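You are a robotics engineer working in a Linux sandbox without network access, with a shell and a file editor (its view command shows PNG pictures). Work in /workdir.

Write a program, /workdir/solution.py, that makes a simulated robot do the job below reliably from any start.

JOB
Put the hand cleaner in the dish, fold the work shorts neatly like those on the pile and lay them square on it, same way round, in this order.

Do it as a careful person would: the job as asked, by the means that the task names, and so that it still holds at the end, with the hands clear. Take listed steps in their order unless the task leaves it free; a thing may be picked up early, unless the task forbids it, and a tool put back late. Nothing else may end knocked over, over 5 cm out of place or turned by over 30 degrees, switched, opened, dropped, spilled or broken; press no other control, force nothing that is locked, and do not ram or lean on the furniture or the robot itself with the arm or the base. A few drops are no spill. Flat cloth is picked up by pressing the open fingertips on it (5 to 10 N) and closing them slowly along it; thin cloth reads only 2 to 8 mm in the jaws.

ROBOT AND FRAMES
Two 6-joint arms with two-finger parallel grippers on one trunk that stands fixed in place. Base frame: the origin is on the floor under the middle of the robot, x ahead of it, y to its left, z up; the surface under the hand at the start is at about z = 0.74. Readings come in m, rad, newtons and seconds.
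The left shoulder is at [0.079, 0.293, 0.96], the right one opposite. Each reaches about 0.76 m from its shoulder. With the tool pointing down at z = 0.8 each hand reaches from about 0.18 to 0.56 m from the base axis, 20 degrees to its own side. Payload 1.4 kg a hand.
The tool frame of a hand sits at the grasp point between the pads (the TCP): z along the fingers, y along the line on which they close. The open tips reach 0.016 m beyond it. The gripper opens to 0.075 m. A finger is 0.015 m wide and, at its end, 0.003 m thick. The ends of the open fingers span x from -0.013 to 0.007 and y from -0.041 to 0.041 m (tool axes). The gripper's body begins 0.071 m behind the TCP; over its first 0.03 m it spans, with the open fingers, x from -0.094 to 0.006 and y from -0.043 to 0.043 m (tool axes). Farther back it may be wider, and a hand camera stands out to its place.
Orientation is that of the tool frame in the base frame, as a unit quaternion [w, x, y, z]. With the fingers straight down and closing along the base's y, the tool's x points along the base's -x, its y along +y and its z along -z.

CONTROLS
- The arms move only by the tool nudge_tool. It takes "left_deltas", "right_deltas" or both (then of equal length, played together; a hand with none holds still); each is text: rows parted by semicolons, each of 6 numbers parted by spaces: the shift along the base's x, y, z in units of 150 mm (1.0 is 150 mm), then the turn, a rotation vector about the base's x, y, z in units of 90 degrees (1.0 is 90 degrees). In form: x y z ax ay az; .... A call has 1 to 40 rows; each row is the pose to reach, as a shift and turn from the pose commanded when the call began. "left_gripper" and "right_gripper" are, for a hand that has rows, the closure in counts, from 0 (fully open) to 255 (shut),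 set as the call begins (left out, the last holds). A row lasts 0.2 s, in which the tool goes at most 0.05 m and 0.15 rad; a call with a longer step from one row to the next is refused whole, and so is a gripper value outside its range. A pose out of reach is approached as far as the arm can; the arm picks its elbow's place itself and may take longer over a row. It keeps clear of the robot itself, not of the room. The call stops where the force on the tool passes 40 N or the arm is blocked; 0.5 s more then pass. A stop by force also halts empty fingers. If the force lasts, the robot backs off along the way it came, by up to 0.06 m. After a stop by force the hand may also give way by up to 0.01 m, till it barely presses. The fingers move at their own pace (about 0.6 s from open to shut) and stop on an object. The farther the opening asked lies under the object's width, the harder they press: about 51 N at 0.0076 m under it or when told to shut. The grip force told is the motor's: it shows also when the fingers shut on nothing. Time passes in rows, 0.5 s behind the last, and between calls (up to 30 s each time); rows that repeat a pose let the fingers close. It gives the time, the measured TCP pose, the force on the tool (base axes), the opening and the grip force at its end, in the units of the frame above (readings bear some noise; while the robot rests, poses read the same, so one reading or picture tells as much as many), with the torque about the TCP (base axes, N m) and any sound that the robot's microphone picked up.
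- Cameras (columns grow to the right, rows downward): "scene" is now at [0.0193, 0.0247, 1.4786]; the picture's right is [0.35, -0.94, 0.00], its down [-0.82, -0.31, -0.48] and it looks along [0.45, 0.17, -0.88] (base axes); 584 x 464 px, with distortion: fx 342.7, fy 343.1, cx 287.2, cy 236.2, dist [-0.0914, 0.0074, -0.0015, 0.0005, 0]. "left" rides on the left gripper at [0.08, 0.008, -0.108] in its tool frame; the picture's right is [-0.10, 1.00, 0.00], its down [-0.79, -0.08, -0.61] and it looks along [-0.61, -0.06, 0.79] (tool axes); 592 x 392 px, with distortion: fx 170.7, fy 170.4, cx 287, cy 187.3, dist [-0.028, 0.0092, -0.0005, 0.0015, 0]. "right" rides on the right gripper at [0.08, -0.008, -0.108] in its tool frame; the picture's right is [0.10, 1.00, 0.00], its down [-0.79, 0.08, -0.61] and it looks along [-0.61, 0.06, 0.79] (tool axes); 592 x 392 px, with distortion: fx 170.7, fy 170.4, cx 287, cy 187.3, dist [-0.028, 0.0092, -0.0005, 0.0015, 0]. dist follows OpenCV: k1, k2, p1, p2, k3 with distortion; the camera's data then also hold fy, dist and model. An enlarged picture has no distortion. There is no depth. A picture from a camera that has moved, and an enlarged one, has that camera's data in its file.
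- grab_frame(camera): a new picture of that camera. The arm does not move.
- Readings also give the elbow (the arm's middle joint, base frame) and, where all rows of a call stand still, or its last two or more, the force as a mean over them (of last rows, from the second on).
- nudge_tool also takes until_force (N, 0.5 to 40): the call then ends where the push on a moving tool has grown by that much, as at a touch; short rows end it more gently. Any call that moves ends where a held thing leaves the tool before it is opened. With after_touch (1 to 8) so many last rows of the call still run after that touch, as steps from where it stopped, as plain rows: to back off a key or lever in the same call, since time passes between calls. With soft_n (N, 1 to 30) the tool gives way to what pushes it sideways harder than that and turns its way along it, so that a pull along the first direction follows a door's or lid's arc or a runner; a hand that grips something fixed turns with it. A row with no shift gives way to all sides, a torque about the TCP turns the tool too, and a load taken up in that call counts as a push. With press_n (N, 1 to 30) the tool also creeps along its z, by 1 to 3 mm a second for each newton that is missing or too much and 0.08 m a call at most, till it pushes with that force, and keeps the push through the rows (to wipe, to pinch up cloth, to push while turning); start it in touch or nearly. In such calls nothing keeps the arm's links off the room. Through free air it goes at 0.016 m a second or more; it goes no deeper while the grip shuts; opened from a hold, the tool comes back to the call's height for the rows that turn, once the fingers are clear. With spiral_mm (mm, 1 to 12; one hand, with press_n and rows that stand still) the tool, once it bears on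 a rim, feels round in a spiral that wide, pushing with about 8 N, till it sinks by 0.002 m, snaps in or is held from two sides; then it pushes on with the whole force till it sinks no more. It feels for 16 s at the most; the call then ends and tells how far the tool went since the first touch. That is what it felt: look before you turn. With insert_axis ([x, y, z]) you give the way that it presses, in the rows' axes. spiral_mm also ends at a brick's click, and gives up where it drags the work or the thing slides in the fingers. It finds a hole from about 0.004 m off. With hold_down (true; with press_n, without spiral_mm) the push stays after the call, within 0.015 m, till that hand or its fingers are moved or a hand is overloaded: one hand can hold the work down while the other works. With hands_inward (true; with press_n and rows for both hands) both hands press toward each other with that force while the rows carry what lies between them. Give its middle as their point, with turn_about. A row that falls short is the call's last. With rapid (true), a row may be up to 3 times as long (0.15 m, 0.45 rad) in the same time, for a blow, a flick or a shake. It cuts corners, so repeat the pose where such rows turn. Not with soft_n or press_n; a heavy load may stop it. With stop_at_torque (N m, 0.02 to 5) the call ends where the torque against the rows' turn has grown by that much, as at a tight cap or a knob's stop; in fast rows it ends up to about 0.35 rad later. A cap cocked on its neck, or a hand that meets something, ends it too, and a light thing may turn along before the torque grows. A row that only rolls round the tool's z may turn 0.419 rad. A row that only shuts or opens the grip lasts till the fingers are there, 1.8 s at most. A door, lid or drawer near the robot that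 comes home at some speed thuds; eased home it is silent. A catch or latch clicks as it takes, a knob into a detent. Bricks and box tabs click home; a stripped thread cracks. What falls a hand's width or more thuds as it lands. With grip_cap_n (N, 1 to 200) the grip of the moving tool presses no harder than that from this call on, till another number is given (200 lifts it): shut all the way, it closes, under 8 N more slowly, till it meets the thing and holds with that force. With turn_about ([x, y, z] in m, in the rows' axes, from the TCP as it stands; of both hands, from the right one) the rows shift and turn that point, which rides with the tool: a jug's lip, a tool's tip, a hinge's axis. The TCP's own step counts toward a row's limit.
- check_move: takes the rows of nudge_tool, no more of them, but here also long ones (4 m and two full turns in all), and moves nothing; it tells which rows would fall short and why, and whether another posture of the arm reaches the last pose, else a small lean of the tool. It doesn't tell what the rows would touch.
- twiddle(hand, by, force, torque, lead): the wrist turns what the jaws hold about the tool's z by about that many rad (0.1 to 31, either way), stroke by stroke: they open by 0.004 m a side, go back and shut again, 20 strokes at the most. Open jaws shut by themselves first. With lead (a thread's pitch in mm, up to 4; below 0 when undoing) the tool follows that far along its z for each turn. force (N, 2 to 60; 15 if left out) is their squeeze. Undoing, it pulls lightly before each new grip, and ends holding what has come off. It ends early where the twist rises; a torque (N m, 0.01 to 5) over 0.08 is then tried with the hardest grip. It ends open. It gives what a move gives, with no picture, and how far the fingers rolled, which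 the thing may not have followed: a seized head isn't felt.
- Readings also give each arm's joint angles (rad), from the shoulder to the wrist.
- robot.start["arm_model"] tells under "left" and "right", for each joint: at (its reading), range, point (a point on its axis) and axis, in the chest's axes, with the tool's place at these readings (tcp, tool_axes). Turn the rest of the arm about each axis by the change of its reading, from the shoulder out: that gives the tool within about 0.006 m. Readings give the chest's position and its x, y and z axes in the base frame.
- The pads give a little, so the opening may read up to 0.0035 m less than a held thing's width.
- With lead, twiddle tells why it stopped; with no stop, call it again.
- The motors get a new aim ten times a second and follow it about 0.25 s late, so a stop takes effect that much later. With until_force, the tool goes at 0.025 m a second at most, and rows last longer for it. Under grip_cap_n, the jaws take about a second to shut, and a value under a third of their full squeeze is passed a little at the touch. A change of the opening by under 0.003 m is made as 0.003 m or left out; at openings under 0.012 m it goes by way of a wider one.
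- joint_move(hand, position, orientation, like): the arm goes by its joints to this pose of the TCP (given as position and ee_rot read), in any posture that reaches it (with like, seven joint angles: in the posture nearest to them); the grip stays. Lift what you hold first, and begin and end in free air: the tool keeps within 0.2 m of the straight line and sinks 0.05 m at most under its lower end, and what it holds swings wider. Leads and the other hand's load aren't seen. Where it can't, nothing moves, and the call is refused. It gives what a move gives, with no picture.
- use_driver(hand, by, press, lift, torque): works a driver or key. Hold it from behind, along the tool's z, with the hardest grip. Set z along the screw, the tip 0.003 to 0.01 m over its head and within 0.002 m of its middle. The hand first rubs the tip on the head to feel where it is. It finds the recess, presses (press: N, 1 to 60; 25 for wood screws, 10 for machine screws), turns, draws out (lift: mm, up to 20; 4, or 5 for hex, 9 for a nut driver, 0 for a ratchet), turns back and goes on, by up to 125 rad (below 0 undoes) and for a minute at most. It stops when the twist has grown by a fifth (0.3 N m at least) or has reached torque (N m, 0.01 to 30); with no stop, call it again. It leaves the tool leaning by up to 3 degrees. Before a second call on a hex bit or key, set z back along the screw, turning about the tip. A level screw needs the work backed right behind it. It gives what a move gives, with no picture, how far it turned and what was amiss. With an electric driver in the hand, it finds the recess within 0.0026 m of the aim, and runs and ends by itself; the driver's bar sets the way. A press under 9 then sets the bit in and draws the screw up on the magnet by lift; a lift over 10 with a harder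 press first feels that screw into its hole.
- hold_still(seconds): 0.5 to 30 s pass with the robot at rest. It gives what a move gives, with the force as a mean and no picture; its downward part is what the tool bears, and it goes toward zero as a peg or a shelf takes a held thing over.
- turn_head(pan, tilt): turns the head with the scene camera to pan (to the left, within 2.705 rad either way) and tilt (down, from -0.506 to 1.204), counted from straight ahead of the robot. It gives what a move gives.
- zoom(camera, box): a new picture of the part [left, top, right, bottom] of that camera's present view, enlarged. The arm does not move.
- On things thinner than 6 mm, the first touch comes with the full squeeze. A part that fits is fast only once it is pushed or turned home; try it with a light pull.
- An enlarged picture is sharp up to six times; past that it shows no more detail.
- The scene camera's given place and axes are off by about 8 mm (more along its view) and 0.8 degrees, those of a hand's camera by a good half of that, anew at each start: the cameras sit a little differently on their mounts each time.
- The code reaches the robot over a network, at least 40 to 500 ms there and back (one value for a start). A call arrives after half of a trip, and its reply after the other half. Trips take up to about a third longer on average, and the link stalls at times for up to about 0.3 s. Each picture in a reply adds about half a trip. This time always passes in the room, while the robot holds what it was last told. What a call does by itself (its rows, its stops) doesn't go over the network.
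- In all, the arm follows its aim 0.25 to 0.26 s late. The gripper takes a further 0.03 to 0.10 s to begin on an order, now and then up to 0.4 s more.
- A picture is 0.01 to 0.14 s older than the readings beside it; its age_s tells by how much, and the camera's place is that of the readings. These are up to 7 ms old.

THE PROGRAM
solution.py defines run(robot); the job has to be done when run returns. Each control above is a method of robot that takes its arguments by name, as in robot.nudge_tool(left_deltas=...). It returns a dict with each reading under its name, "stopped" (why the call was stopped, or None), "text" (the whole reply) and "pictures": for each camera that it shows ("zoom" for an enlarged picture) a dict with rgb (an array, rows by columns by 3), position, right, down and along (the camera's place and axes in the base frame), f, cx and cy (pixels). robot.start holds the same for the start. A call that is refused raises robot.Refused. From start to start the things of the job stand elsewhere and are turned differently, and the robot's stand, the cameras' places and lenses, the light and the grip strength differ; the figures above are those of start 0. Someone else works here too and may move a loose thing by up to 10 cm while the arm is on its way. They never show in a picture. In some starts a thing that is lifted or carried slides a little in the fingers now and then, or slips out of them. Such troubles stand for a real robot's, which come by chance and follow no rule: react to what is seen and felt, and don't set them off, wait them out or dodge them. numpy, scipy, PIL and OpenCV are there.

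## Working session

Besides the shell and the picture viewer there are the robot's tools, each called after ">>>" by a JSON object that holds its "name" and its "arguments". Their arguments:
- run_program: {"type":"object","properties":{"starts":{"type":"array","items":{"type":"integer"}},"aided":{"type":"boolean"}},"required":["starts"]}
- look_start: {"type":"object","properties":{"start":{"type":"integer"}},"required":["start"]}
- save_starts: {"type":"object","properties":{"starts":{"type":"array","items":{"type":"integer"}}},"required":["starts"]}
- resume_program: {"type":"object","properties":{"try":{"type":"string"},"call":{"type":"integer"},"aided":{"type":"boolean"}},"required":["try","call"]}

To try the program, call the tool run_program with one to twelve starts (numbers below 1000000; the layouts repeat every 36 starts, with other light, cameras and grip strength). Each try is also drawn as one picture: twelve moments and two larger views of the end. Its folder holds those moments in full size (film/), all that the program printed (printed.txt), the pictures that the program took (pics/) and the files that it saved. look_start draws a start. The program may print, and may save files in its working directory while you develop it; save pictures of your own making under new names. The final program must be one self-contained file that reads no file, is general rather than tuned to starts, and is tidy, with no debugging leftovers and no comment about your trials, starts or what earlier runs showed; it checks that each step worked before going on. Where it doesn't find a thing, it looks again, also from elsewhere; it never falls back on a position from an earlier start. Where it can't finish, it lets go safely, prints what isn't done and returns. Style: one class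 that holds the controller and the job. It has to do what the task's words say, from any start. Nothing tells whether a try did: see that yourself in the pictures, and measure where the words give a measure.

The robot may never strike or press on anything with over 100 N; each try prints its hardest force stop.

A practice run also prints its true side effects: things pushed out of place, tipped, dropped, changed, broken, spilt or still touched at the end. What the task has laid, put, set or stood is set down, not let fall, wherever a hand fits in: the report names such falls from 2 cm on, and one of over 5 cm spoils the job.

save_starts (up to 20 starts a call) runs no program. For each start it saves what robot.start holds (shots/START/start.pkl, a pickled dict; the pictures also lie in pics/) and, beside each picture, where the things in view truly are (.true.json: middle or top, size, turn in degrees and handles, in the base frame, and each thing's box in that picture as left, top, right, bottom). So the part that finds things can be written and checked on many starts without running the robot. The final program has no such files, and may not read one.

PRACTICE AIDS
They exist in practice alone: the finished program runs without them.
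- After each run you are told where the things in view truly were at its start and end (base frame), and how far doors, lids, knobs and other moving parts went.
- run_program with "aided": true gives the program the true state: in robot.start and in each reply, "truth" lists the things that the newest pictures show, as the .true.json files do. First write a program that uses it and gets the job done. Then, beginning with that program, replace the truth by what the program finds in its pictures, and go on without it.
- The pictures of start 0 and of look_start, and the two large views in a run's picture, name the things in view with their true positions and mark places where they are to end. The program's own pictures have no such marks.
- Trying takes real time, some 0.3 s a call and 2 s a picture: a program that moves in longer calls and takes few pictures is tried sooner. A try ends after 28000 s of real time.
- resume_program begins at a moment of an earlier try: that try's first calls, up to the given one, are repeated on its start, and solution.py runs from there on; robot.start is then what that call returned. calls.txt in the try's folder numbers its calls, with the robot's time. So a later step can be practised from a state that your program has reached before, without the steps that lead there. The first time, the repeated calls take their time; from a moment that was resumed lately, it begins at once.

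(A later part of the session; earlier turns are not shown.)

View /workdir/pics/a.png

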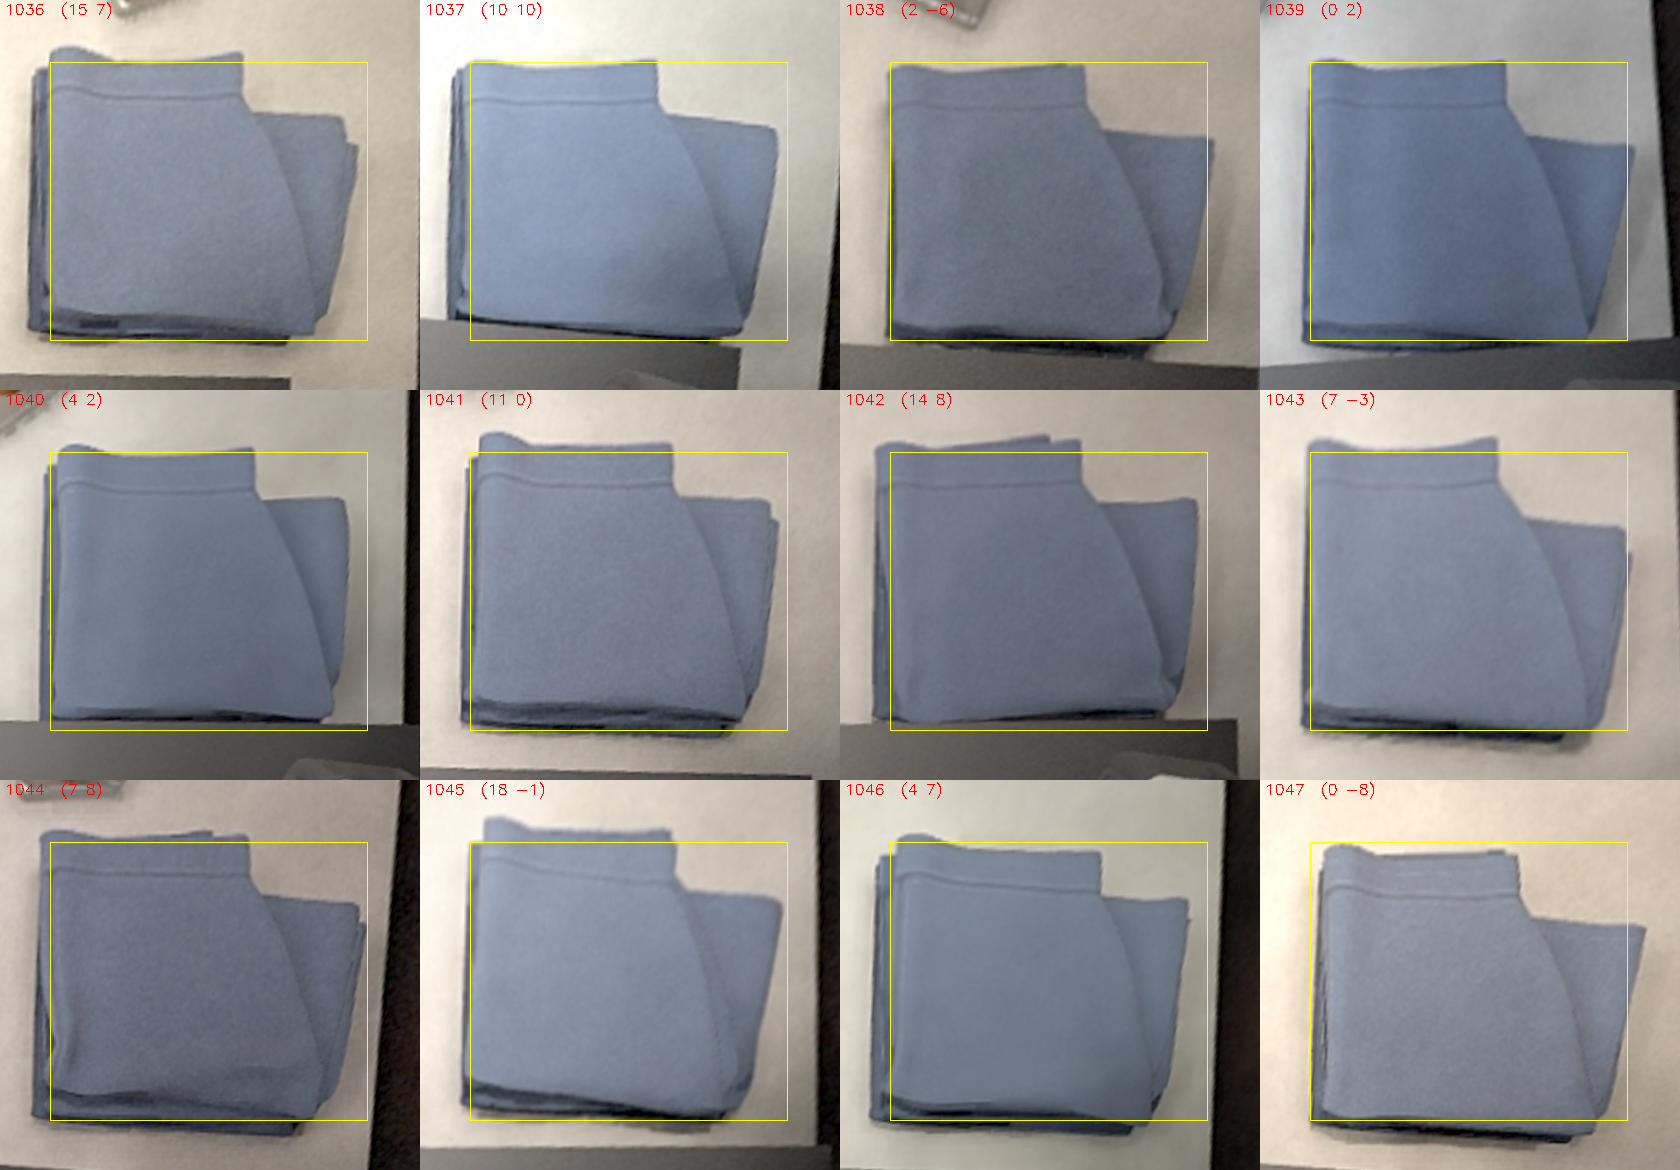

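```bash
cd /workdir; ls runs | tail -14; ls runs/157_*1045*; cat runs/157_*1045*/printed.txt; cat runs/157_*1038*/printed.txt; wc -l solution.py; cat solution.py | head -330
```

```text
156_start1034
156_start1035
157_start1036
157_start1037
157_start1038
157_start1039
157_start1040
157_start1041
157_start1042
157_start1043
157_start1044
157_start1045
157_start1046
157_start1047
calls.txt
film
film.png
pics
printed.txt
solution.py
Done.
Done.
1085 solution.py
"""Put the hand cleaner in the dish, then fold the work shorts and lay them on the pile."""
import re

import cv2
import numpy as np
from scipy import ndimage, optimize
from scipy.spatial.transform import Rotation

HANDS = ("left", "right")
UP = np.array([0.0, 0.0, 1.0])
RING = np.array([[np.cos(angle), np.sin(angle), 0] for angle in np.radians(np.arange(0, 360, 15))])
JOINTS = [0, 1, 3, 4, 5, 6]     # the entries of the joint readings that move
TIP = 0.016                     # from the TCP to the fingertips
WIDE = 0.075                    # the widest opening

TABLE = 0.74
CLOTH_TOP = TABLE + 0.004
PILE_TOP = TABLE + 0.032
DISH_FLOOR, DISH_RIM = TABLE + 0.004, TABLE + 0.02
DISH_HALF = np.array([0.055, 0.05])
JAR_RADIUS, JAR_HEIGHT = 0.0265, 0.052
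JAR_GRIP = 0.036                # the height above its foot at which the hand cleaner is held

# The left half of the flat shorts: (from the hem, from the centre line), crotch first.
HALF = np.array([[191, 0], [179, 12], [158, 18], [0, 35], [0, 317], [167, 303], [192, 287], [248, 281],
                 [300, 267], [348, 249], [398, 226], [445, 200], [485, 197], [481, 150], [481, 0]]) / 1000
OUTLINE = np.r_[HALF, HALF[-2:0:-1] * [1, -1]]
LENGTH = 0.481
FOLDED_LENGTH, FOLDED_WIDTH = 0.272, 0.317
HALVED_WAIST = 0.188            # the width of the waistband once the shorts are halved
FLIP_AT = 0.07                  # how far from the hem the left half is taken to be turned over
BESIDE = 0.004                  # how far beside that half's edge the outer finger is set
FOLD_AT = 0.21                  # how far from the hem the shorts are folded across
FOLD_SKEW = 0.0038              # the left hand pinches so much nearer to the waist, the right one to the hem
FOLD_ROLL = 0.012               # the width that the round of the lengthwise fold takes up
ONE_PLY, TWO_PLIES, FOUR_PLIES = 0.001, 0.0029, 0.0047      # the least openings of fingers that hold these

# Top views of the table: the x of each row and the y of each column.
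CELL = 0.002
GRID = np.dstack(np.meshgrid(np.arange(0.08, 0.96, CELL), np.arange(-0.70, 0.82, CELL), indexing="ij"))


class Job:
    """Controller and job. A pose is (fingertip place, tool axes); a frame is (x, y, yaw) on the table."""

    def __init__(self, robot):
        self.robot = robot
        self.state = robot.start
        self.arms = {hand: self.read_arm(robot.start, hand) for hand in HANDS}
        self.shift = {hand: np.zeros(3) for hand in HANDS}      # true fingertip place less the one read
        self.skew = {hand: np.eye(3) for hand in HANDS}         # true tool axes in those read
        self.mount = {hand: None for hand in HANDS}             # error of the hand camera's place, tool axes
        self.head_error = np.zeros(6)                           # turn and shift of the scene camera
        self.scene = None                                       # the last picture of the scene camera
        self.shorts = self.pile = None                          # frames
        self.jar = self.dish = None
        self.shorts_mask = self.pile_mask = self.hidden = None  # top views
        self.landmarks = []
        self.crease = 0.0                                       # the v of the lengthwise fold in the shorts' frame
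        self.across = {}                                        # the hands' errors where they pinch the second fold
        self.grips = {}                                         # the (u, v) of the shorts that each hand holds
        for hand in HANDS:
            self.fit_mount(hand, self.prepare(robot.start["pictures"][hand]))

    # ---------------------------------------------------------------- geometry

    @staticmethod
    def turn(vector):
        return cv2.Rodrigues(np.array(vector, float))[0]

    @staticmethod
    def between(first, second):
        """The rotation vector that takes the first axes to the second."""
        return Rotation.from_matrix(second @ first.T).as_rotvec()

    @staticmethod
    def attitude(heading, pitch=0.0, lean=0.0):
        """Tool axes from degrees: fingers down, closing across the heading, then pitched along it and leant left."""
        return Rotation.from_euler("ZXY", [heading, lean, -pitch], degrees=True).as_matrix() @ np.diag([-1.0, 1, -1])

    @staticmethod
    def along(heading):
        return np.array([np.cos(np.radians(heading)), np.sin(np.radians(heading)), 0.0])

    def spot(self, frame, u, v, z):
        """The place that lies u along and v to the left in a frame."""
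        return np.array([frame[0], frame[1], z]) + u * self.along(frame[2]) + v * self.along(frame[2] + 90)

    def local(self, frame, points):
        """The (u, v) of places in a frame."""
        axes = np.array([self.along(frame[2])[:2], self.along(frame[2] + 90)[:2]])
        return (points[..., :2] - frame[:2]) @ axes.T

    def shifted(self, frame, u, v=0.0, turn=0.0):
        return np.r_[self.spot(frame, u, v, 0)[:2], frame[2] + turn]

    def bearing(self, hand, place):
        """Direction in degrees and distance of a place from an arm's base."""
        x, y = place[:2] - self.arms[hand]["point"][0, :2]
        return np.degrees(np.arctan2(y, x)), np.hypot(x, y)

    # -------------------------------------------------------------- kinematics

    @staticmethod
    def read_arm(start, hand):
        model, chest = start["arm_model"][hand], np.array(start["chest position"])
        arm = {key: np.array(model[key])[JOINTS] for key in ("at", "range", "point", "axis")}
        arm["point"] += chest
        arm["axis"] /= np.linalg.norm(arm["axis"], axis=1)[:, None]
        arm["range"] += np.outer([0.09, 0.09, 0.09, 0.09, 0.09, 0.02], [1, -1])
        arm["range"][2] = 0.7, 2.75     # the elbow stays short of stretched and of folded
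        arm["axes"] = Rotation.from_matrix(np.array(model["tool_axes"]).T).as_matrix()
        arm["tip"] = np.array(model["tcp"]) + chest + TIP * arm["axes"][:, 2]
        return arm

    def forward(self, hand, joints):
        """Fingertip place, tool axes and Jacobian at these joint angles."""
        arm = self.arms[hand]
        turn, shift, points, axes = np.eye(3), np.zeros(3), [], []
        for point, axis, change in zip(arm["point"], arm["axis"], joints - arm["at"]):
            points.append(turn @ point + shift)
            axes.append(turn @ axis)
            step = self.turn(axis * change)
            shift = shift + turn @ (point - step @ point)
            turn = turn @ step
        tip = turn @ arm["tip"] + shift
        return tip, turn @ arm["axes"], np.c_[np.cross(axes, tip - points), axes].T

    def nearest(self, hand, pose, joints):
        """The pose in reach that keeps the fingertips' place and gives up least of the attitude, and its joints."""
        low, high = self.arms[hand]["range"].T
        weight = np.array([50.0, 50, 50, 1, 1, 1])

        def errors(joints):
            tip, axes, _ = self.forward(hand, joints)
            return weight * np.r_[tip - pose[0], self.between(pose[1], axes)]

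        joints = optimize.least_squares(errors, np.clip(joints, low + 0.01, high - 0.01),
                                        lambda joints: weight[:, None] * self.forward(hand, joints)[2],
                                        (low, high), ftol=1e-5, xtol=1e-4, max_nfev=100).x
        return self.forward(hand, joints)[:2], joints

    # ------------------------------------------------------------------ motion

    def read_pose(self, hand):
        w, x, y, z = self.state[hand + "_ee_rot"]
        axes = Rotation.from_quat([x, y, z, w]).as_matrix()
        return np.array(self.state[hand + "_position"]) + TIP * axes[:, 2], axes

    def pose(self, hand):
        """Where the hand is believed to be: its readings with what its camera last showed of their error."""
        tip, axes = self.read_pose(hand)
        return tip + self.shift[hand], axes @ self.skew[hand]

    def opening(self, hand):
        return self.state[hand + "_opening"]

    def subdivide(self, paths, step, angle):
        """Paths of equal length, from their second pose on, in steps no longer than these."""
        rows = {hand: [] for hand in paths}
        for legs in zip(*(zip(path, path[1:]) for path in paths.values())):
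            turns = [self.between(a[1], b[1]) for a, b in legs]
            lengths = [np.linalg.norm(b[0] - a[0]) / step for a, b in legs]
            count = int(max(lengths + [np.linalg.norm(turn) / angle for turn in turns])) + 1
            for hand, (a, b), turn in zip(paths, legs, turns):
                rows[hand] += [(a[0] + t * (b[0] - a[0]), self.turn(t * turn) @ a[1])
                               for t in np.arange(1, count + 1) / count]
        return rows

    def feasible(self, hand, path):
        joints = np.array(self.state[hand + "_joint angles"])[JOINTS]
        poses = []
        for pose in path:
            pose, joints = self.nearest(hand, pose, joints)
            poses.append(pose)
        return poses

    def as_read(self, hand, pose):
        return pose[0] - self.shift[hand], pose[1] @ self.skew[hand].T

    def deltas(self, rows):
        """The rows of a call. They count from the pose that is read, so the arm's present sag is carried along."""
        texts = {}
        for hand, poses in rows.items():
            start, start_axes = self.read_pose(hand)
            deltas = [np.r_[(tip - start - TIP * (axes - start_axes)[:, 2]) / 0.15,
                            self.between(start_axes, axes) / (np.pi / 2)] for tip, axes in poses]
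            texts[hand + "_deltas"] = "; ".join(" ".join("%.5f" % v for v in row) for row in deltas)
        return texts

    def send(self, rows, opening=None, **options):
        if opening is not None:
            options.update({hand + "_gripper": int(255 * (1 - opening / WIDE)) for hand in rows})
        self.state = self.robot.nudge_tool(**self.deltas(rows), **options)

    def meets_body(self, goals):
        """Whether the robot's body is in the way of these poses, with a little room to spare."""
        rows = {hand: self.feasible(hand, [self.as_read(hand, (tip - [0.004, 0, 0], axes))])
                for hand, (tip, axes) in goals.items()}
        return "body" in self.robot.check_move(**self.deltas(rows))["text"]

    def move(self, goals, speed=0.22, opening=None):
        """Take the hands together through their poses (one, or a list), at m/s. True if they came through."""
        paths = {}
        for hand, goal in goals.items():
            poses = goal if isinstance(goal, list) else [goal]
            paths[hand] = [self.read_pose(hand)] + [self.as_read(hand, pose) for pose in poses]
        step = 0.2 * speed
        paths = {hand: self.feasible(hand, path) for hand, path in self.subdivide(paths, step, 0.14).items()}
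        for _ in range(6):
            rows = self.subdivide({hand: [self.read_pose(hand)] + path for hand, path in paths.items()}, 0.047, 0.147)
            self.send({hand: poses[:40] for hand, poses in rows.items()}, opening)
            if self.state["stopped"]:
                return False
            short = re.search(r"out of reach.*?row (\d+)", self.state["text"])
            paths = {hand: poses[int(short.group(1)) if short else 40:] for hand, poses in rows.items()}
            if not all(paths.values()):
                return not short
        return False

    def miss(self, hand, goal):
        """How far the hand is from the nearest pose in reach; a turn counts as the way of a point 0.12 m off."""
        goal = self.feasible(hand, [self.as_read(hand, goal)])[0]
        tip, axes = self.read_pose(hand)
        return max(np.linalg.norm(goal[0] - tip), 0.12 * np.linalg.norm(self.between(axes, goal[1])))

    def settle(self, goals, within=0.003):
        """Work off what friction and sag leave between the hands and their poses."""
        for _ in range(4):
            goals = {hand: goal for hand, goal in goals.items() if self.miss(hand, goal) > within}
            if not goals or not self.move(goals, 0.1):
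                break

    def stay(self, hands, rows, opening=None, **options):
        self.send({hand: [self.read_pose(hand)] * rows for hand in hands}, opening, **options)

    def rise(self, hands, height, speed=0.15, opening=None):
        return self.move({hand: (self.pose(hand)[0] + height * UP, self.pose(hand)[1]) for hand in hands},
                         speed, opening)

    def park(self, hands=HANDS):
        """Lift the hands out of the scene camera's way; one that the robot's body holds up first goes ahead."""
        for _ in range(3):
            goals = {}
            for hand in hands:
                side = 1 if hand == "left" else -1
                tip, axes = self.pose(hand)
                if tip[2] < 1.12 or side * tip[1] < 0.3:
                    first = np.array([np.clip(tip[0], 0.33, 0.55), tip[1], max(tip[2], 0.88)])
                    goals[hand] = [(first, axes), (np.array([0.38, 0.31 * side, 1.02]), self.attitude(0, 30)),
                                   (np.array([0.40, 0.35 * side, 1.2]), self.attitude(8 * side, 70))]
            if not goals or self.move(goals):
                return
            self.move({hand: (self.pose(hand)[0] + [0.05, 0, 0], self.pose(hand)[1]) for hand in goals}, 0.1)

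    # ------------------------------------------------------------------ vision

    def prepare(self, picture):
        """A picture with its blueness (tint, 0 on what is grey or overexposed) and brightness."""
        view = {key: np.array(value) if isinstance(value, list) else value for key, value in picture.items()}
        smooth = cv2.GaussianBlur(view["rgb"].astype(np.float32), (0, 0), 0.6)
        tint, light = np.log((smooth[..., 2] + 10) / (smooth[..., 0] + 10)), smooth.mean(2)
        grey = tint[(light > min(100, np.percentile(light, 70))) & (tint < 0.06)]
        unclipped = np.interp(smooth.min(2), [195, 235], [1, 0])
        view.update(tint=unclipped * (tint - (np.median(grey) if grey.size else 0)), light=light)
        return view

    @staticmethod
    def moved(view, turn, shift, about):
        axes = {key: turn @ view[key] for key in ("right", "down", "along")}
        return dict(view, position=about + shift + turn @ (view["position"] - about), **axes)

    @staticmethod
    def lens(view):
        return np.array([[view["f"], 0, view["cx"]], [0, view["fy"], view["cy"]], [0, 0, 1]]), view["dist"]

    @staticmethod
    def project(view, points):
        offset = points - view["position"]
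        depth = np.maximum(offset @ view["along"], 1e-3)
        x, y = (np.clip(offset @ view[axis] / depth, -2.4, 2.4) for axis in ("right", "down"))
        k1, k2, p1, p2, k3 = view["dist"]
        r = x * x + y * y
        gain = 1 + r * (k1 + r * (k2 + r * k3))
        return np.stack([view["cx"] + view["f"] * (x * gain + 2 * p1 * x * y + p2 * (r + 2 * x * x)),
                         view["cy"] + view["fy"] * (y * gain + 2 * p2 * x * y + p1 * (r + 2 * y * y))], -1)

    def rays(self, view, pixels):
        flat = cv2.undistortPoints(np.array(pixels, float).reshape(-1, 1, 2), *self.lens(view))[:, 0]
        return flat[:, :1] * view["right"] + flat[:, 1:] * view["down"] + view["along"]

    @staticmethod
    def land(origin, rays, z):
        return origin + rays * (z - origin[2]) / np.minimum(rays[:, 2:], -1e-3)

    def top_view(self, view, image, z):
        pixels = self.project(view, np.dstack([GRID, np.full(GRID.shape[:2], z)])).astype(np.float32)
        return cv2.remap(image.astype(np.float32), pixels[..., 0], pixels[..., 1], cv2.INTER_LINEAR)

    @staticmethod
    def lookup(field, points):
        cells = np.moveaxis((points[..., :2] - GRID[0, 0]) / CELL, -1, 0)
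        return ndimage.map_coordinates(field, cells, order=1, mode="nearest")

    @staticmethod
    def distances(mask):
        """The distance from a mask's rim, negative within it."""
        outside, inside = ndimage.distance_transform_edt(~mask), ndimage.distance_transform_edt(mask)
        return CELL * np.where(mask, 0.5 - inside, outside - 0.5)

    @staticmethod
    def off_polygon(polygon, points):
        """The distance from a clockwise polygon, negative within it."""
        sides, offsets = np.roll(polygon, -1, 0) - polygon, points[:, None] - polygon
        share = np.clip((offsets * sides).sum(-1) / (sides * sides).sum(-1), 0, 1)
        gaps = np.linalg.norm(offsets - share[..., None] * sides, axis=-1)
        side, each = gaps.argmin(1), np.arange(len(points))
        cross = sides[side, 0] * offsets[each, side, 1] - sides[side, 1] * offsets[each, side, 0]
        return gaps[each, side] * np.sign(cross)

    @staticmethod
    def blobs(mask, least):
        """The connected parts of a mask, largest first."""
        labels, _ = ndimage.label(mask)
        sizes = np.bincount(labels.ravel())
        return [labels == k for k in np.argsort(-sizes) if k and sizes[k] >= least]

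    @staticmethod
    def blue(view):
        return ndimage.binary_opening((view["tint"] > 0.18) & (view["light"] > 30), iterations=2)
```

```bash
cd /workdir; sed -n 330,720p solution.py
```

```text
        return ndimage.binary_opening((view["tint"] > 0.18) & (view["light"] > 30), iterations=2)

    def cloth_edges(self, view):
        """Rays to where blue cloth ends against the bright table."""
        level = view["tint"] - 0.17
        bright = ndimage.maximum_filter(np.where(level < -0.08, view["light"], 0), 5)
        wanted = ndimage.binary_dilation(self.blue(view), iterations=2) & (bright > 0.55 * np.percentile(bright, 95))
        pixels = []
        for down, right in ((0, 1), (1, 0)):
            here, there = level[:-1, :-1], np.roll(level, (-down, -right), (0, 1))[:-1, :-1]
            row, column = np.nonzero((here * there < 0) & wanted[:-1, :-1])
            share = here[row, column] / (here - there)[row, column]
            pixels.append(np.c_[column + share * right, row + share * down])
        pixels = np.concatenate(pixels)
        return self.rays(view, pixels) if len(pixels) else np.zeros((0, 3))

    def look(self):
        """A new, corrected picture of the scene camera."""
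        view = self.prepare(self.robot.grab_frame(camera="scene")["pictures"]["scene"])
        self.scene = self.moved(view, self.turn(self.head_error[:3]), self.head_error[3:], view["position"])
        return self.scene

    def find_flat_shorts(self):
        """Fit the shorts' outline. Till they are handled, it also shows the scene camera's error in tilt and height."""
        view = self.scene
        doubt, slack = (0.02, 0.008) if self.grips else (1, 0.003)
        parts = self.blobs(self.top_view(view, self.blue(view), CLOTH_TOP) > 0.5, 0.15 / CELL ** 2)
        if not parts:
            return False
        rays = self.cloth_edges(view)
        rays = rays[self.lookup(self.distances(parts[0]), self.land(view["position"], rays, CLOTH_TOP)) < 0.01][::3]

        def misses(x):
            points = self.land(view["position"] + x[3:6], rays @ self.turn(x[:3]).T, CLOTH_TOP)
            return self.off_polygon(OUTLINE, self.local(x[6:9], points)) - x[9]

        centre = GRID[parts[0]].mean(0)
        x = min((np.r_[np.zeros(6), centre - 0.22 * self.along(yaw)[:2], yaw, 0] for yaw in range(-180, 180, 10)),
                key=lambda guess: np.minimum(np.abs(misses(guess)), 0.05).sum())
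        for noise in (0.02, 0.002):
            x = optimize.least_squares(
                lambda x: np.r_[np.arcsinh(misses(x) / noise), x[:6] / np.repeat([0.014, 0.009], 3) / doubt,
                                x[9] / 0.0005], x, x_scale=[0.01] * 8 + [1, 0.001]).x
        if np.percentile(np.abs(misses(x)), 70) > slack:
            return False
        self.shorts = x[6:9]
        self.head_error += x[:6]
        self.scene = self.moved(view, self.turn(x[:3]), x[3:6], view["position"])
        return True

    def find_pile(self):
        """The frame of the pile's top garment: its near left corner, and the way to its waistband."""
        cloth = self.blue(self.scene) | ndimage.binary_dilation(self.orange(self.scene))
        low, high = (self.top_view(self.scene, cloth, z) > 0.5 for z in (CLOTH_TOP, PILE_TOP))
        flat = self.local(self.shorts, GRID)
        flat = (flat[..., 0] > -0.02) & (np.abs(flat[..., 1]) < self.half_width(flat[..., 0]) + 0.008)
        parts = [part for part in self.blobs(low & high & ~flat, 0.04 / CELL ** 2) if part.sum() < 0.11 / CELL ** 2]
        if not parts:
            return False
        footprint = ndimage.binary_fill_holes(parts[0])
        columns = np.nonzero(footprint.any(0))[0]
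        columns = columns[int(0.5 * len(columns)):int(0.9 * len(columns))]
        far = GRID[len(GRID) - 1 - footprint[::-1, columns].argmax(0), columns]
        yaw = -np.degrees(np.arctan(np.polyfit(far[:, 1], far[:, 0], 1)[0]))
        frame = np.r_[far.mean(0), yaw]
        u, v = self.local(frame, GRID[footprint]).T
        self.pile = np.r_[self.spot(frame, -FOLDED_LENGTH + 0.004, v[np.abs(u + 0.1) < 0.05].max(), 0)[:2], yaw]
        self.pile_mask = footprint
        return True

    def over_pile(self, place, margin):
        return self.pile_mask is not None and self.lookup(self.distances(self.pile_mask), place[None])[0] < margin

    @staticmethod
    def half_width(u):
        return np.interp(u, HALF[4:-2, 0], HALF[4:-2, 1])

    def line_image(self, view, scale):
        """The sharp edges of grey things, each as the cosine and sine of twice its direction; shadows drop out."""
        light = ndimage.gaussian_filter(view["light"], scale - 1)
        down, right = np.gradient(light / np.percentile(light, 90))
        steep = np.hypot(down, right)
        sharp = np.clip((steep - ndimage.grey_opening(steep, int(5 * scale))) * scale / 0.02, 0, 1)
        sharp[ndimage.binary_dilation(self.blue(view) | self.orange(view), iterations=3)] = 0
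        twice = 2 * np.arctan2(right, -down)
        return np.dstack([sharp * np.cos(twice), sharp * np.sin(twice)]).astype(np.float32)

    def find_dish(self, view, near, spread):
        """The dish's floor as (x, y, z, tilt about x and y, yaw): where its model lies best on the edges seen.

        It is sought within a spread about a guess, and at each quarter turn of that.
        """
        outward = np.array([[1, 0], [0, 1], [-1, 0], [0, -1]])
        square = outward[:, None] + np.linspace(-0.8, 0.8, 7)[:, None] * outward[:, None, ::-1]
        model = np.array([np.dstack([square * (DISH_HALF - inset), np.full((4, 7), z - DISH_FLOOR)])
                          for inset, z in ((0.001, DISH_RIM), (0.001, TABLE), (0.007, DISH_FLOOR + 0.002))])

        def scores(x, lines):
            axes = (Rotation.from_rotvec(x[:, 3:] * [1, 1, 0]) * Rotation.from_rotvec(x[:, 3:] * [0, 0, 1])).as_matrix()
            pixels = self.project(view, x[:, None, :3] + model.reshape(-1, 3) @ axes.transpose(0, 2, 1))
            seen = cv2.remap(lines, pixels.astype(np.float32), None, cv2.INTER_LINEAR).reshape(-1, 3, 4, 7, 2).mean(3)
            way = (pixels[:, 6::7] - pixels[:, ::7]).reshape(-1, 3, 4, 2)
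            twice = 2 * np.arctan2(way[..., 1], way[..., 0])
            rim, foot, floor = np.moveaxis(seen[..., 0] * np.cos(twice) + seen[..., 1] * np.sin(twice), 1, 0)
            facing = ((view["position"] - x[:, :3])[:, None] @ axes[..., :2] @ outward.T)[:, 0] > 0.05
            sides = np.sqrt(np.maximum(rim + np.where(facing, foot, floor), 0) / 2 + 0.01)
            edge_on = np.maximum(np.cos(twice[:, 0] - np.roll(twice[:, 0], 1, 1)).mean(1) - 0.4, 0)
            return sides.mean(1) - edge_on - ((x - near) / spread) ** 2 @ [0.04, 0.04, 0.02, 0.01, 0.01, 0]

        random, pixel = np.random.default_rng(0), np.linalg.norm(near[:3] - view["position"]) / view["f"]
        lines = np.mean([self.line_image(view, scale) for scale in (1, np.clip(0.002 / pixel, 1, 2.2))], 0)
        x = near + random.uniform(-1, 1, (30000, 6)) * spread
        x[:, 5] += np.pi / 2 * random.integers(4, size=len(x))
        for step in np.geomspace(0.007, 0.0007, 14):
            x = x[np.argsort(-scores(x, cv2.GaussianBlur(lines, (0, 0), 0.5 + 0.6 * step / pixel)))[:200]]
            noise = step * np.r_[1, 1, np.multiply([35, 80, 80], spread[2:5]), 20]
            x = np.r_[x, np.repeat(x, 12, 0) + noise * random.normal(size=(2400, 6))]
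        return x[0] if scores(x[:1], lines)[0] > 0.63 else None

    @staticmethod
    def orange(view):
        return ndimage.binary_opening(view["tint"] < np.where(view["rgb"][..., 0] > 235, -0.25, -0.55))

    def find_jar(self, view, z, slack, misfit=np.inf):
        """The foot of the hand cleaner, from its orange outline; its height is z, give or take slack.

        The outline is tried with and without the duller orange around it, which may be shade or a reflection.
        """
        orange = self.orange(view)
        parts = [part for part in self.blobs(orange, 60)[:4] if np.percentile(view["tint"][part], 25)
                 < np.interp(np.median(view["light"][part]), [30, 150], [-0.85, -0.6])]
        if not parts:
            return None
        dull = ndimage.binary_erosion(ndimage.binary_opening(view["tint"] < -0.28, iterations=3))
        model = np.r_[JAR_RADIUS * RING, (JAR_RADIUS + 0.001) * RING + JAR_HEIGHT * UP]

        def fit(mask):
            pixels = np.argwhere(mask)[:, ::-1]
            ray = self.rays(view, pixels.mean(0))[0]
            guess = view["position"] + ray * view["f"] * 0.055 / np.sqrt(len(pixels)) - JAR_HEIGHT / 2 * UP
            extents = (pixels @ RING[:, :2].T).max(0) + 0.3
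            return optimize.least_squares(
                lambda foot: np.r_[np.arcsinh((self.project(view, foot + model) @ RING[:, :2].T).max(0) - extents),
                                   3 * (foot[2] - z) / slack], guess, x_scale=0.01)

        best = min(fit(parts[0]), fit(ndimage.binary_propagation(parts[0], mask=orange | dull)), key=lambda f: f.cost)
        return best.x if best.cost < misfit else None

    def fit_mount(self, hand, view):
        """Learn the error of a hand camera's place from where it shows the open fingertips."""
        tip, axes = self.read_pose(hand)
        ends = np.array([tip + axes @ [0.007, side * (self.opening(hand) / 2 + 0.0025), 0] for side in (-1, 1)])
        dark = (np.abs(view["tint"] + 0.1) < 0.3) & (view["light"] < 0.55 * np.percentile(view["light"], 92))
        seen = []
        for u, v in self.project(view, ends).round().astype(int):
            window = ndimage.binary_opening(dark[v - 20:v + 31, u - 20:u + 21], np.ones((2, 2)))
            parts = [np.nonzero(part) for part in self.blobs(window, 30) if part[-1].any() and not part[0].any()]
            wedges = [(row, column) for row, column in parts if np.ptp(column[row <= row.min() + 8]) < 14]
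            if not wedges:
                return
            row, column = wedges[0]
            seen.append([column[row <= row.min() + 2].mean() + u - 20, row.min() + v - 20.5])
        fit = optimize.least_squares(lambda x: np.r_[(self.project(view, ends - axes @ x) - seen).ravel(), x / 0.005],
                                     np.zeros(3), x_scale=0.01)
        if fit.cost < 8:
            self.mount[hand] = fit.x

    def peer(self, hand):
        """A new picture of a hand's camera, placed where that hand is believed to be."""
        view = self.prepare(self.robot.grab_frame(camera=hand)["pictures"][hand])
        if self.mount[hand] is None and self.opening(hand) > 0.07:
            self.fit_mount(hand, view)
        tip, axes = self.read_pose(hand)
        if self.mount[hand] is not None:
            view["position"] = view["position"] + axes @ self.mount[hand]
        return self.moved(view, axes @ self.skew[hand] @ axes.T, self.shift[hand], tip)

    def map_cloth(self, thickness):
        """Note the outlines of the pile and of the shorts, as thick as given, for the hands to find their way by."""
        blue = self.blue(self.scene)
        levels = (CLOTH_TOP, CLOTH_TOP + thickness)
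        shorts = np.all([self.top_view(self.scene, blue, z) > 0.5 for z in levels], 0)
        shorts &= ~ndimage.binary_dilation(self.pile_mask, iterations=8)
        self.shorts_mask = (self.blobs(shorts, 1) or [shorts])[0]
        self.landmarks = [(self.distances(self.shorts_mask), levels),
                          (self.distances(self.pile_mask), (CLOTH_TOP, PILE_TOP - 0.004))]
        light = self.top_view(self.scene, np.where(blue, 255, self.scene["light"]), CLOTH_TOP)
        self.hidden = ndimage.binary_dilation((light < 0.5 * np.percentile(light[light < 250], 90))
                                              & (GRID[..., 0] < 0.24), iterations=8).astype(float)

    def locate(self, hand):
        """Find where a hand truly is, by laying the cloth's edges in its picture on those of the scene camera."""
        view = self.peer(hand)
        tip, axes = self.pose(hand)
        lever, rays = view["position"] - tip, self.cloth_edges(view)
        points = self.land(view["position"], rays, CLOTH_TOP)
        ranges = np.linalg.norm(points - view["position"], axis=1)
        keep = np.nonzero((ranges < 0.55) & (self.lookup(self.hidden, points) < 0.5))[0]
        if len(keep) < 60:
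            return False
        keep = keep[::1 + len(keep) // 300]
        rays, noise = rays[keep], 0.001 + 0.005 * ranges[keep] ** 2 / (view["position"][2] - TABLE)

        def misses(x):
            turn = self.turn(x[:3])
            origin, turned = tip + x[3:] + turn @ lever, rays @ turn.T
            return np.min([self.lookup(field, self.land(origin, turned, z))
                           for field, levels in self.landmarks for z in levels], 0) / noise

        def cost(x, blur):
            lost = misses(x) / blur
            return np.r_[0.3 * np.sign(lost) * np.sqrt(np.log1p(lost ** 2)), x[:3] / 0.06, x[3:5] / 0.015,
                         (x[5] + self.shift[hand][2]) / 0.004]

        fits = []
        for roll, pitch in ((0, 0), (0.07, 0), (-0.07, 0), (0, 0.07), (0, -0.07)):
            x = np.r_[roll, pitch, np.zeros(4)]
            for blur in (8, 3, 1):
                x = optimize.least_squares(cost, x, args=(blur,), x_scale=[0.05] * 3 + [0.01] * 3, max_nfev=25).x
            fits.append((np.mean(np.abs(misses(x)) < 2), x))
            if fits[-1][0] > 0.92:
                break
        share, x = min(fits, key=lambda fit: np.sum(cost(fit[1], 1) ** 2))
        if share < 0.7:
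            return False
        self.shift[hand] = self.shift[hand] + x[3:]
        self.skew[hand] = self.read_pose(hand)[1].T @ self.turn(x[:3]) @ axes
        return True

    def survey(self, *finders):
        """Find the flat shorts, the pile and what else is sought, turning the head further where they don't show."""
        self.park()
        for pan, tilt in ((0.08, 1.1), (0.28, 1.1), (-0.12, 1.1), (0.1, 0.9)):
            self.state = self.robot.turn_head(pan=pan, tilt=tilt)
            if not self.grips:
                self.head_error = np.zeros(6)
            self.look()
            if all(find() for find in (self.find_flat_shorts, self.find_pile, *finders)):
                self.map_cloth(0)
                return True
        return False

    def cloth_has_moved(self):
        """Whether the scene camera now shows cloth where its last picture showed none."""
        before = ndimage.binary_dilation(self.blue(self.scene), iterations=4)
        return (self.blue(self.look()) & ~before).sum() > 500

    def sides(self, frame, mask, u):
        """The v of a mask's left and right rim at each u of a frame, and nan where it has none."""
        v = np.arange(0.4, -0.45, -CELL)
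        inside = self.lookup(mask.astype(float), np.array([self.spot(frame, each, v[:, None], 0) for each in u])) > 0.5
        rims = np.array([v[inside.argmax(1)], v[::-1][inside[:, ::-1].argmax(1)]])
        return np.where(inside.any(1), rims, np.nan)

    def find_waist_rims(self):
        """The v of the waistband's left and right end while the left half is being turned over, or None."""
        view = self.look()
        u, v = np.moveaxis(self.local(self.shorts, GRID), -1, 0)
        cloth = self.top_view(view, self.blue(view), CLOTH_TOP + 0.008) > 0.5
        parts = self.blobs(cloth & (u > 0.36) & (u < 0.55) & (np.abs(v + 0.08) < 0.2), 0.008 / CELL ** 2)
        if not parts:
            return None
        left, right = self.sides(self.shorts, parts[0], np.percentile(u[parts[0]], 95) - [0.02, 0.03]).mean(1)
        return (left, right) if 0.17 < left - right < 0.27 else None

    def find_halved_shorts(self):
        """Fit the lower half of the shorts anew, which slides but hardly turns, and find the crease near v = 0."""
        self.look()
        self.find_pile()
        self.map_cloth(0.012)
        if self.shorts_mask.sum() < 0.08 / CELL ** 2:
            return False
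        points = self.land(self.scene["position"], self.cloth_edges(self.scene), CLOTH_TOP)
        points = points[self.lookup(self.landmarks[0][0], points) < 0.008]
        middle = self.local(self.shorts, GRID[self.shorts_mask]).mean(0)
        frame = self.shifted(self.shorts, middle[0] - 0.227, middle[1] + 0.143)
        points = points[self.local(frame, points)[:, 1] < -0.14]
        for noise in (0.02, 0.002):
            frame = optimize.least_squares(
                lambda x: np.arcsinh(self.off_polygon(OUTLINE, self.local(x, points)) / noise), frame,
                x_scale=[0.01, 0.01, 1], loss="cauchy").x
        if abs(frame[2] - self.shorts[2]) < 5:
            frame = self.shifted(self.shifted(frame, FOLD_AT, -0.2, self.shorts[2] - frame[2]), -FOLD_AT, 0.2)
        u = np.arange(0.23, 0.44, 0.02)
        crease = self.sides(frame, self.shorts_mask, u)[0] + FOLD_ROLL
        if not np.all(np.abs(crease) < 0.06):
            return False
        self.shorts, self.crease = frame, np.polyval(np.polyfit(u, crease, 1), FOLD_AT)
        return True

    def find_overhang(self):
        """How far the waistband's ends lie beyond the pile's far edge, and the shorts left of its middle, or None."""
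        view = self.look()
        top, hem = (self.top_view(view, self.blue(view), PILE_TOP + z) > 0.5 for z in (0.023, 0.006))
        across = np.arange(0.025, 0.15, 0.005)
        far = self.sides(self.shifted(self.pile, 0, 0, -90), top, across)[0]
        if not np.all(far > 0.24):
            return None
        ends = np.polyval(np.polyfit(across, far, 1), [0, HALVED_WAIST])
        left = self.sides(self.pile, top, [ends[0] - 0.008])[0, 0]
        right = np.nanmin(self.sides(self.pile, hem, np.arange(0.12, 0.26, 0.004))[1])
        aside = (left + right + FOLDED_WIDTH) / 2
        return ends - FOLDED_LENGTH + 0.006, aside if 0.28 < left - right < 0.36 else 0

    # ------------------------------------------------------------------- cloth

    @staticmethod
    def above(goals, height):
        return {hand: (tip + height * UP, axes) for hand, (tip, axes) in goals.items()}

    def approach(self, goals):
        """Bring the open hands from their parking places to above these poses."""
        paths = {}
        for hand, (tip, axes) in goals.items():
            side = 1 if hand == "left" else -1
            paths[hand] = [(tip + [0.03, 0.02 * side, 0.13], axes), (tip + 0.06 * UP, axes)]
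            if self.pose(hand)[0][2] > 1.1:
                paths[hand].insert(0, (np.array([0.38, 0.32 * side, 1.0]), self.attitude(0, 25)))
        self.move(paths, opening=WIDE)

    def gauge(self, goals):
        """The errors of the hands' readings at these poses, as their cameras show them over the flat shorts."""
        self.approach(goals)
        for hand in goals:
            self.locate(hand)
        self.rise(goals, 0.06)
        return {hand: (self.shift[hand], self.skew[hand]) for hand in goals}

    def recall(self, errors):
        for hand, (shift, skew) in errors.items():
            self.shift[hand], self.skew[hand] = shift, skew

    def pinch(self, goals, opening, force, even=False):
        """Press the open fingertips on the cloth, close them along it and lift it a little.

        A pressed arm strains outwards. For an even draw from both sides it is held back, and the fingers go slowly.
        """
        press = dict(press_n=force, insert_axis=[0, 0, -1])
        self.move(self.above(goals, 0.016), 0.12, opening)
        self.settle(self.above(goals, 0.014))
        self.grips.update({hand: self.local(self.shorts, self.pose(hand)[0]) for hand in goals})
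        self.move({hand: [(tip - 0.003 * UP, axes),
                          (tip - 0.0012 * force * (UP + even * self.along(self.bearing(hand, tip)[0])), axes)]
                   for hand, (tip, axes) in goals.items()}, 0.04)
        self.stay(goals, 3, **press)
        if even:
            self.stay(goals, 8, 0.0, grip_cap_n=7, **press)
        self.stay(goals, 2, 0.0, grip_cap_n=200, **press)
        if min(self.state[hand + "_grip_force"] for hand in goals) < 25:
            self.stay(goals, 2, 0.0, grip_cap_n=45)
        self.rise(goals, 0.03, 0.1)

    def holds(self, hands, least=ONE_PLY):
        return all(self.opening(hand) > least for hand in hands)

    def let_go(self, hands):
        """Open the fingers a little, draw them out of the cloth lengthwise and lift them. True if they came clear."""
        self.stay(hands, 2, 0.028)
        poses = {hand: self.pose(hand) for hand in hands}
        for ahead in (0, 0.015, 0.035):
            self.move({hand: [(tip - 0.045 * axes[:, 2] + rise, axes) for rise in ([ahead, 0, 0], [0.04, 0, 0.04])]
                       for hand, (tip, axes) in poses.items()}, 0.12)
            if all(self.pose(hand)[0][2] > tip[2] + 0.045 for hand, (tip, _) in poses.items()):
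                return True
        return False

    def hem_pose(self, u, v, z, lean=30):
        """A pose of the left hand over the leg: its camera clear of the robot, and leant as far as reach allows."""
        place = self.spot(self.shorts, u, v, z)
        lean = min(lean, np.interp(self.bearing("left", place)[1], [0.35, 0.58], [30, -21]))
        return place, self.attitude(self.shorts[2], np.interp(place[0], [0.2, 0.3], [-30, 0]), lean)

    def turn_over(self, start, end, errors):
        """Peel the left half over by its hem corner, low and in a bow towards the waist, so that this rolls along.

        The waist lags behind; drawing the corner back towards the robot brings it over as far as is wanted.
        """
        bow = [self.hem_pose(FLIP_AT + 0.1 * np.sin(angle), start * np.cos(angle),
                             TABLE + 0.017 + 0.075 * np.sin(angle), min(30, 38 * angle))
               for angle in np.radians([30, 45, 60, 90, 120, 140])]
        self.move({"left": bow}, 0.15)
        self.recall(errors)
        u, lower_rim = FLIP_AT + 0.018, None
        for _ in range(4):
            goal = {"left": self.hem_pose(u, end, TABLE + 0.06)}
            self.move(goal, 0.1)
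            self.settle(goal, 0.005)
            rims = self.find_waist_rims()
            if rims is None:
                lag = 1.3 * (u - FLIP_AT + 0.01)
            else:
```

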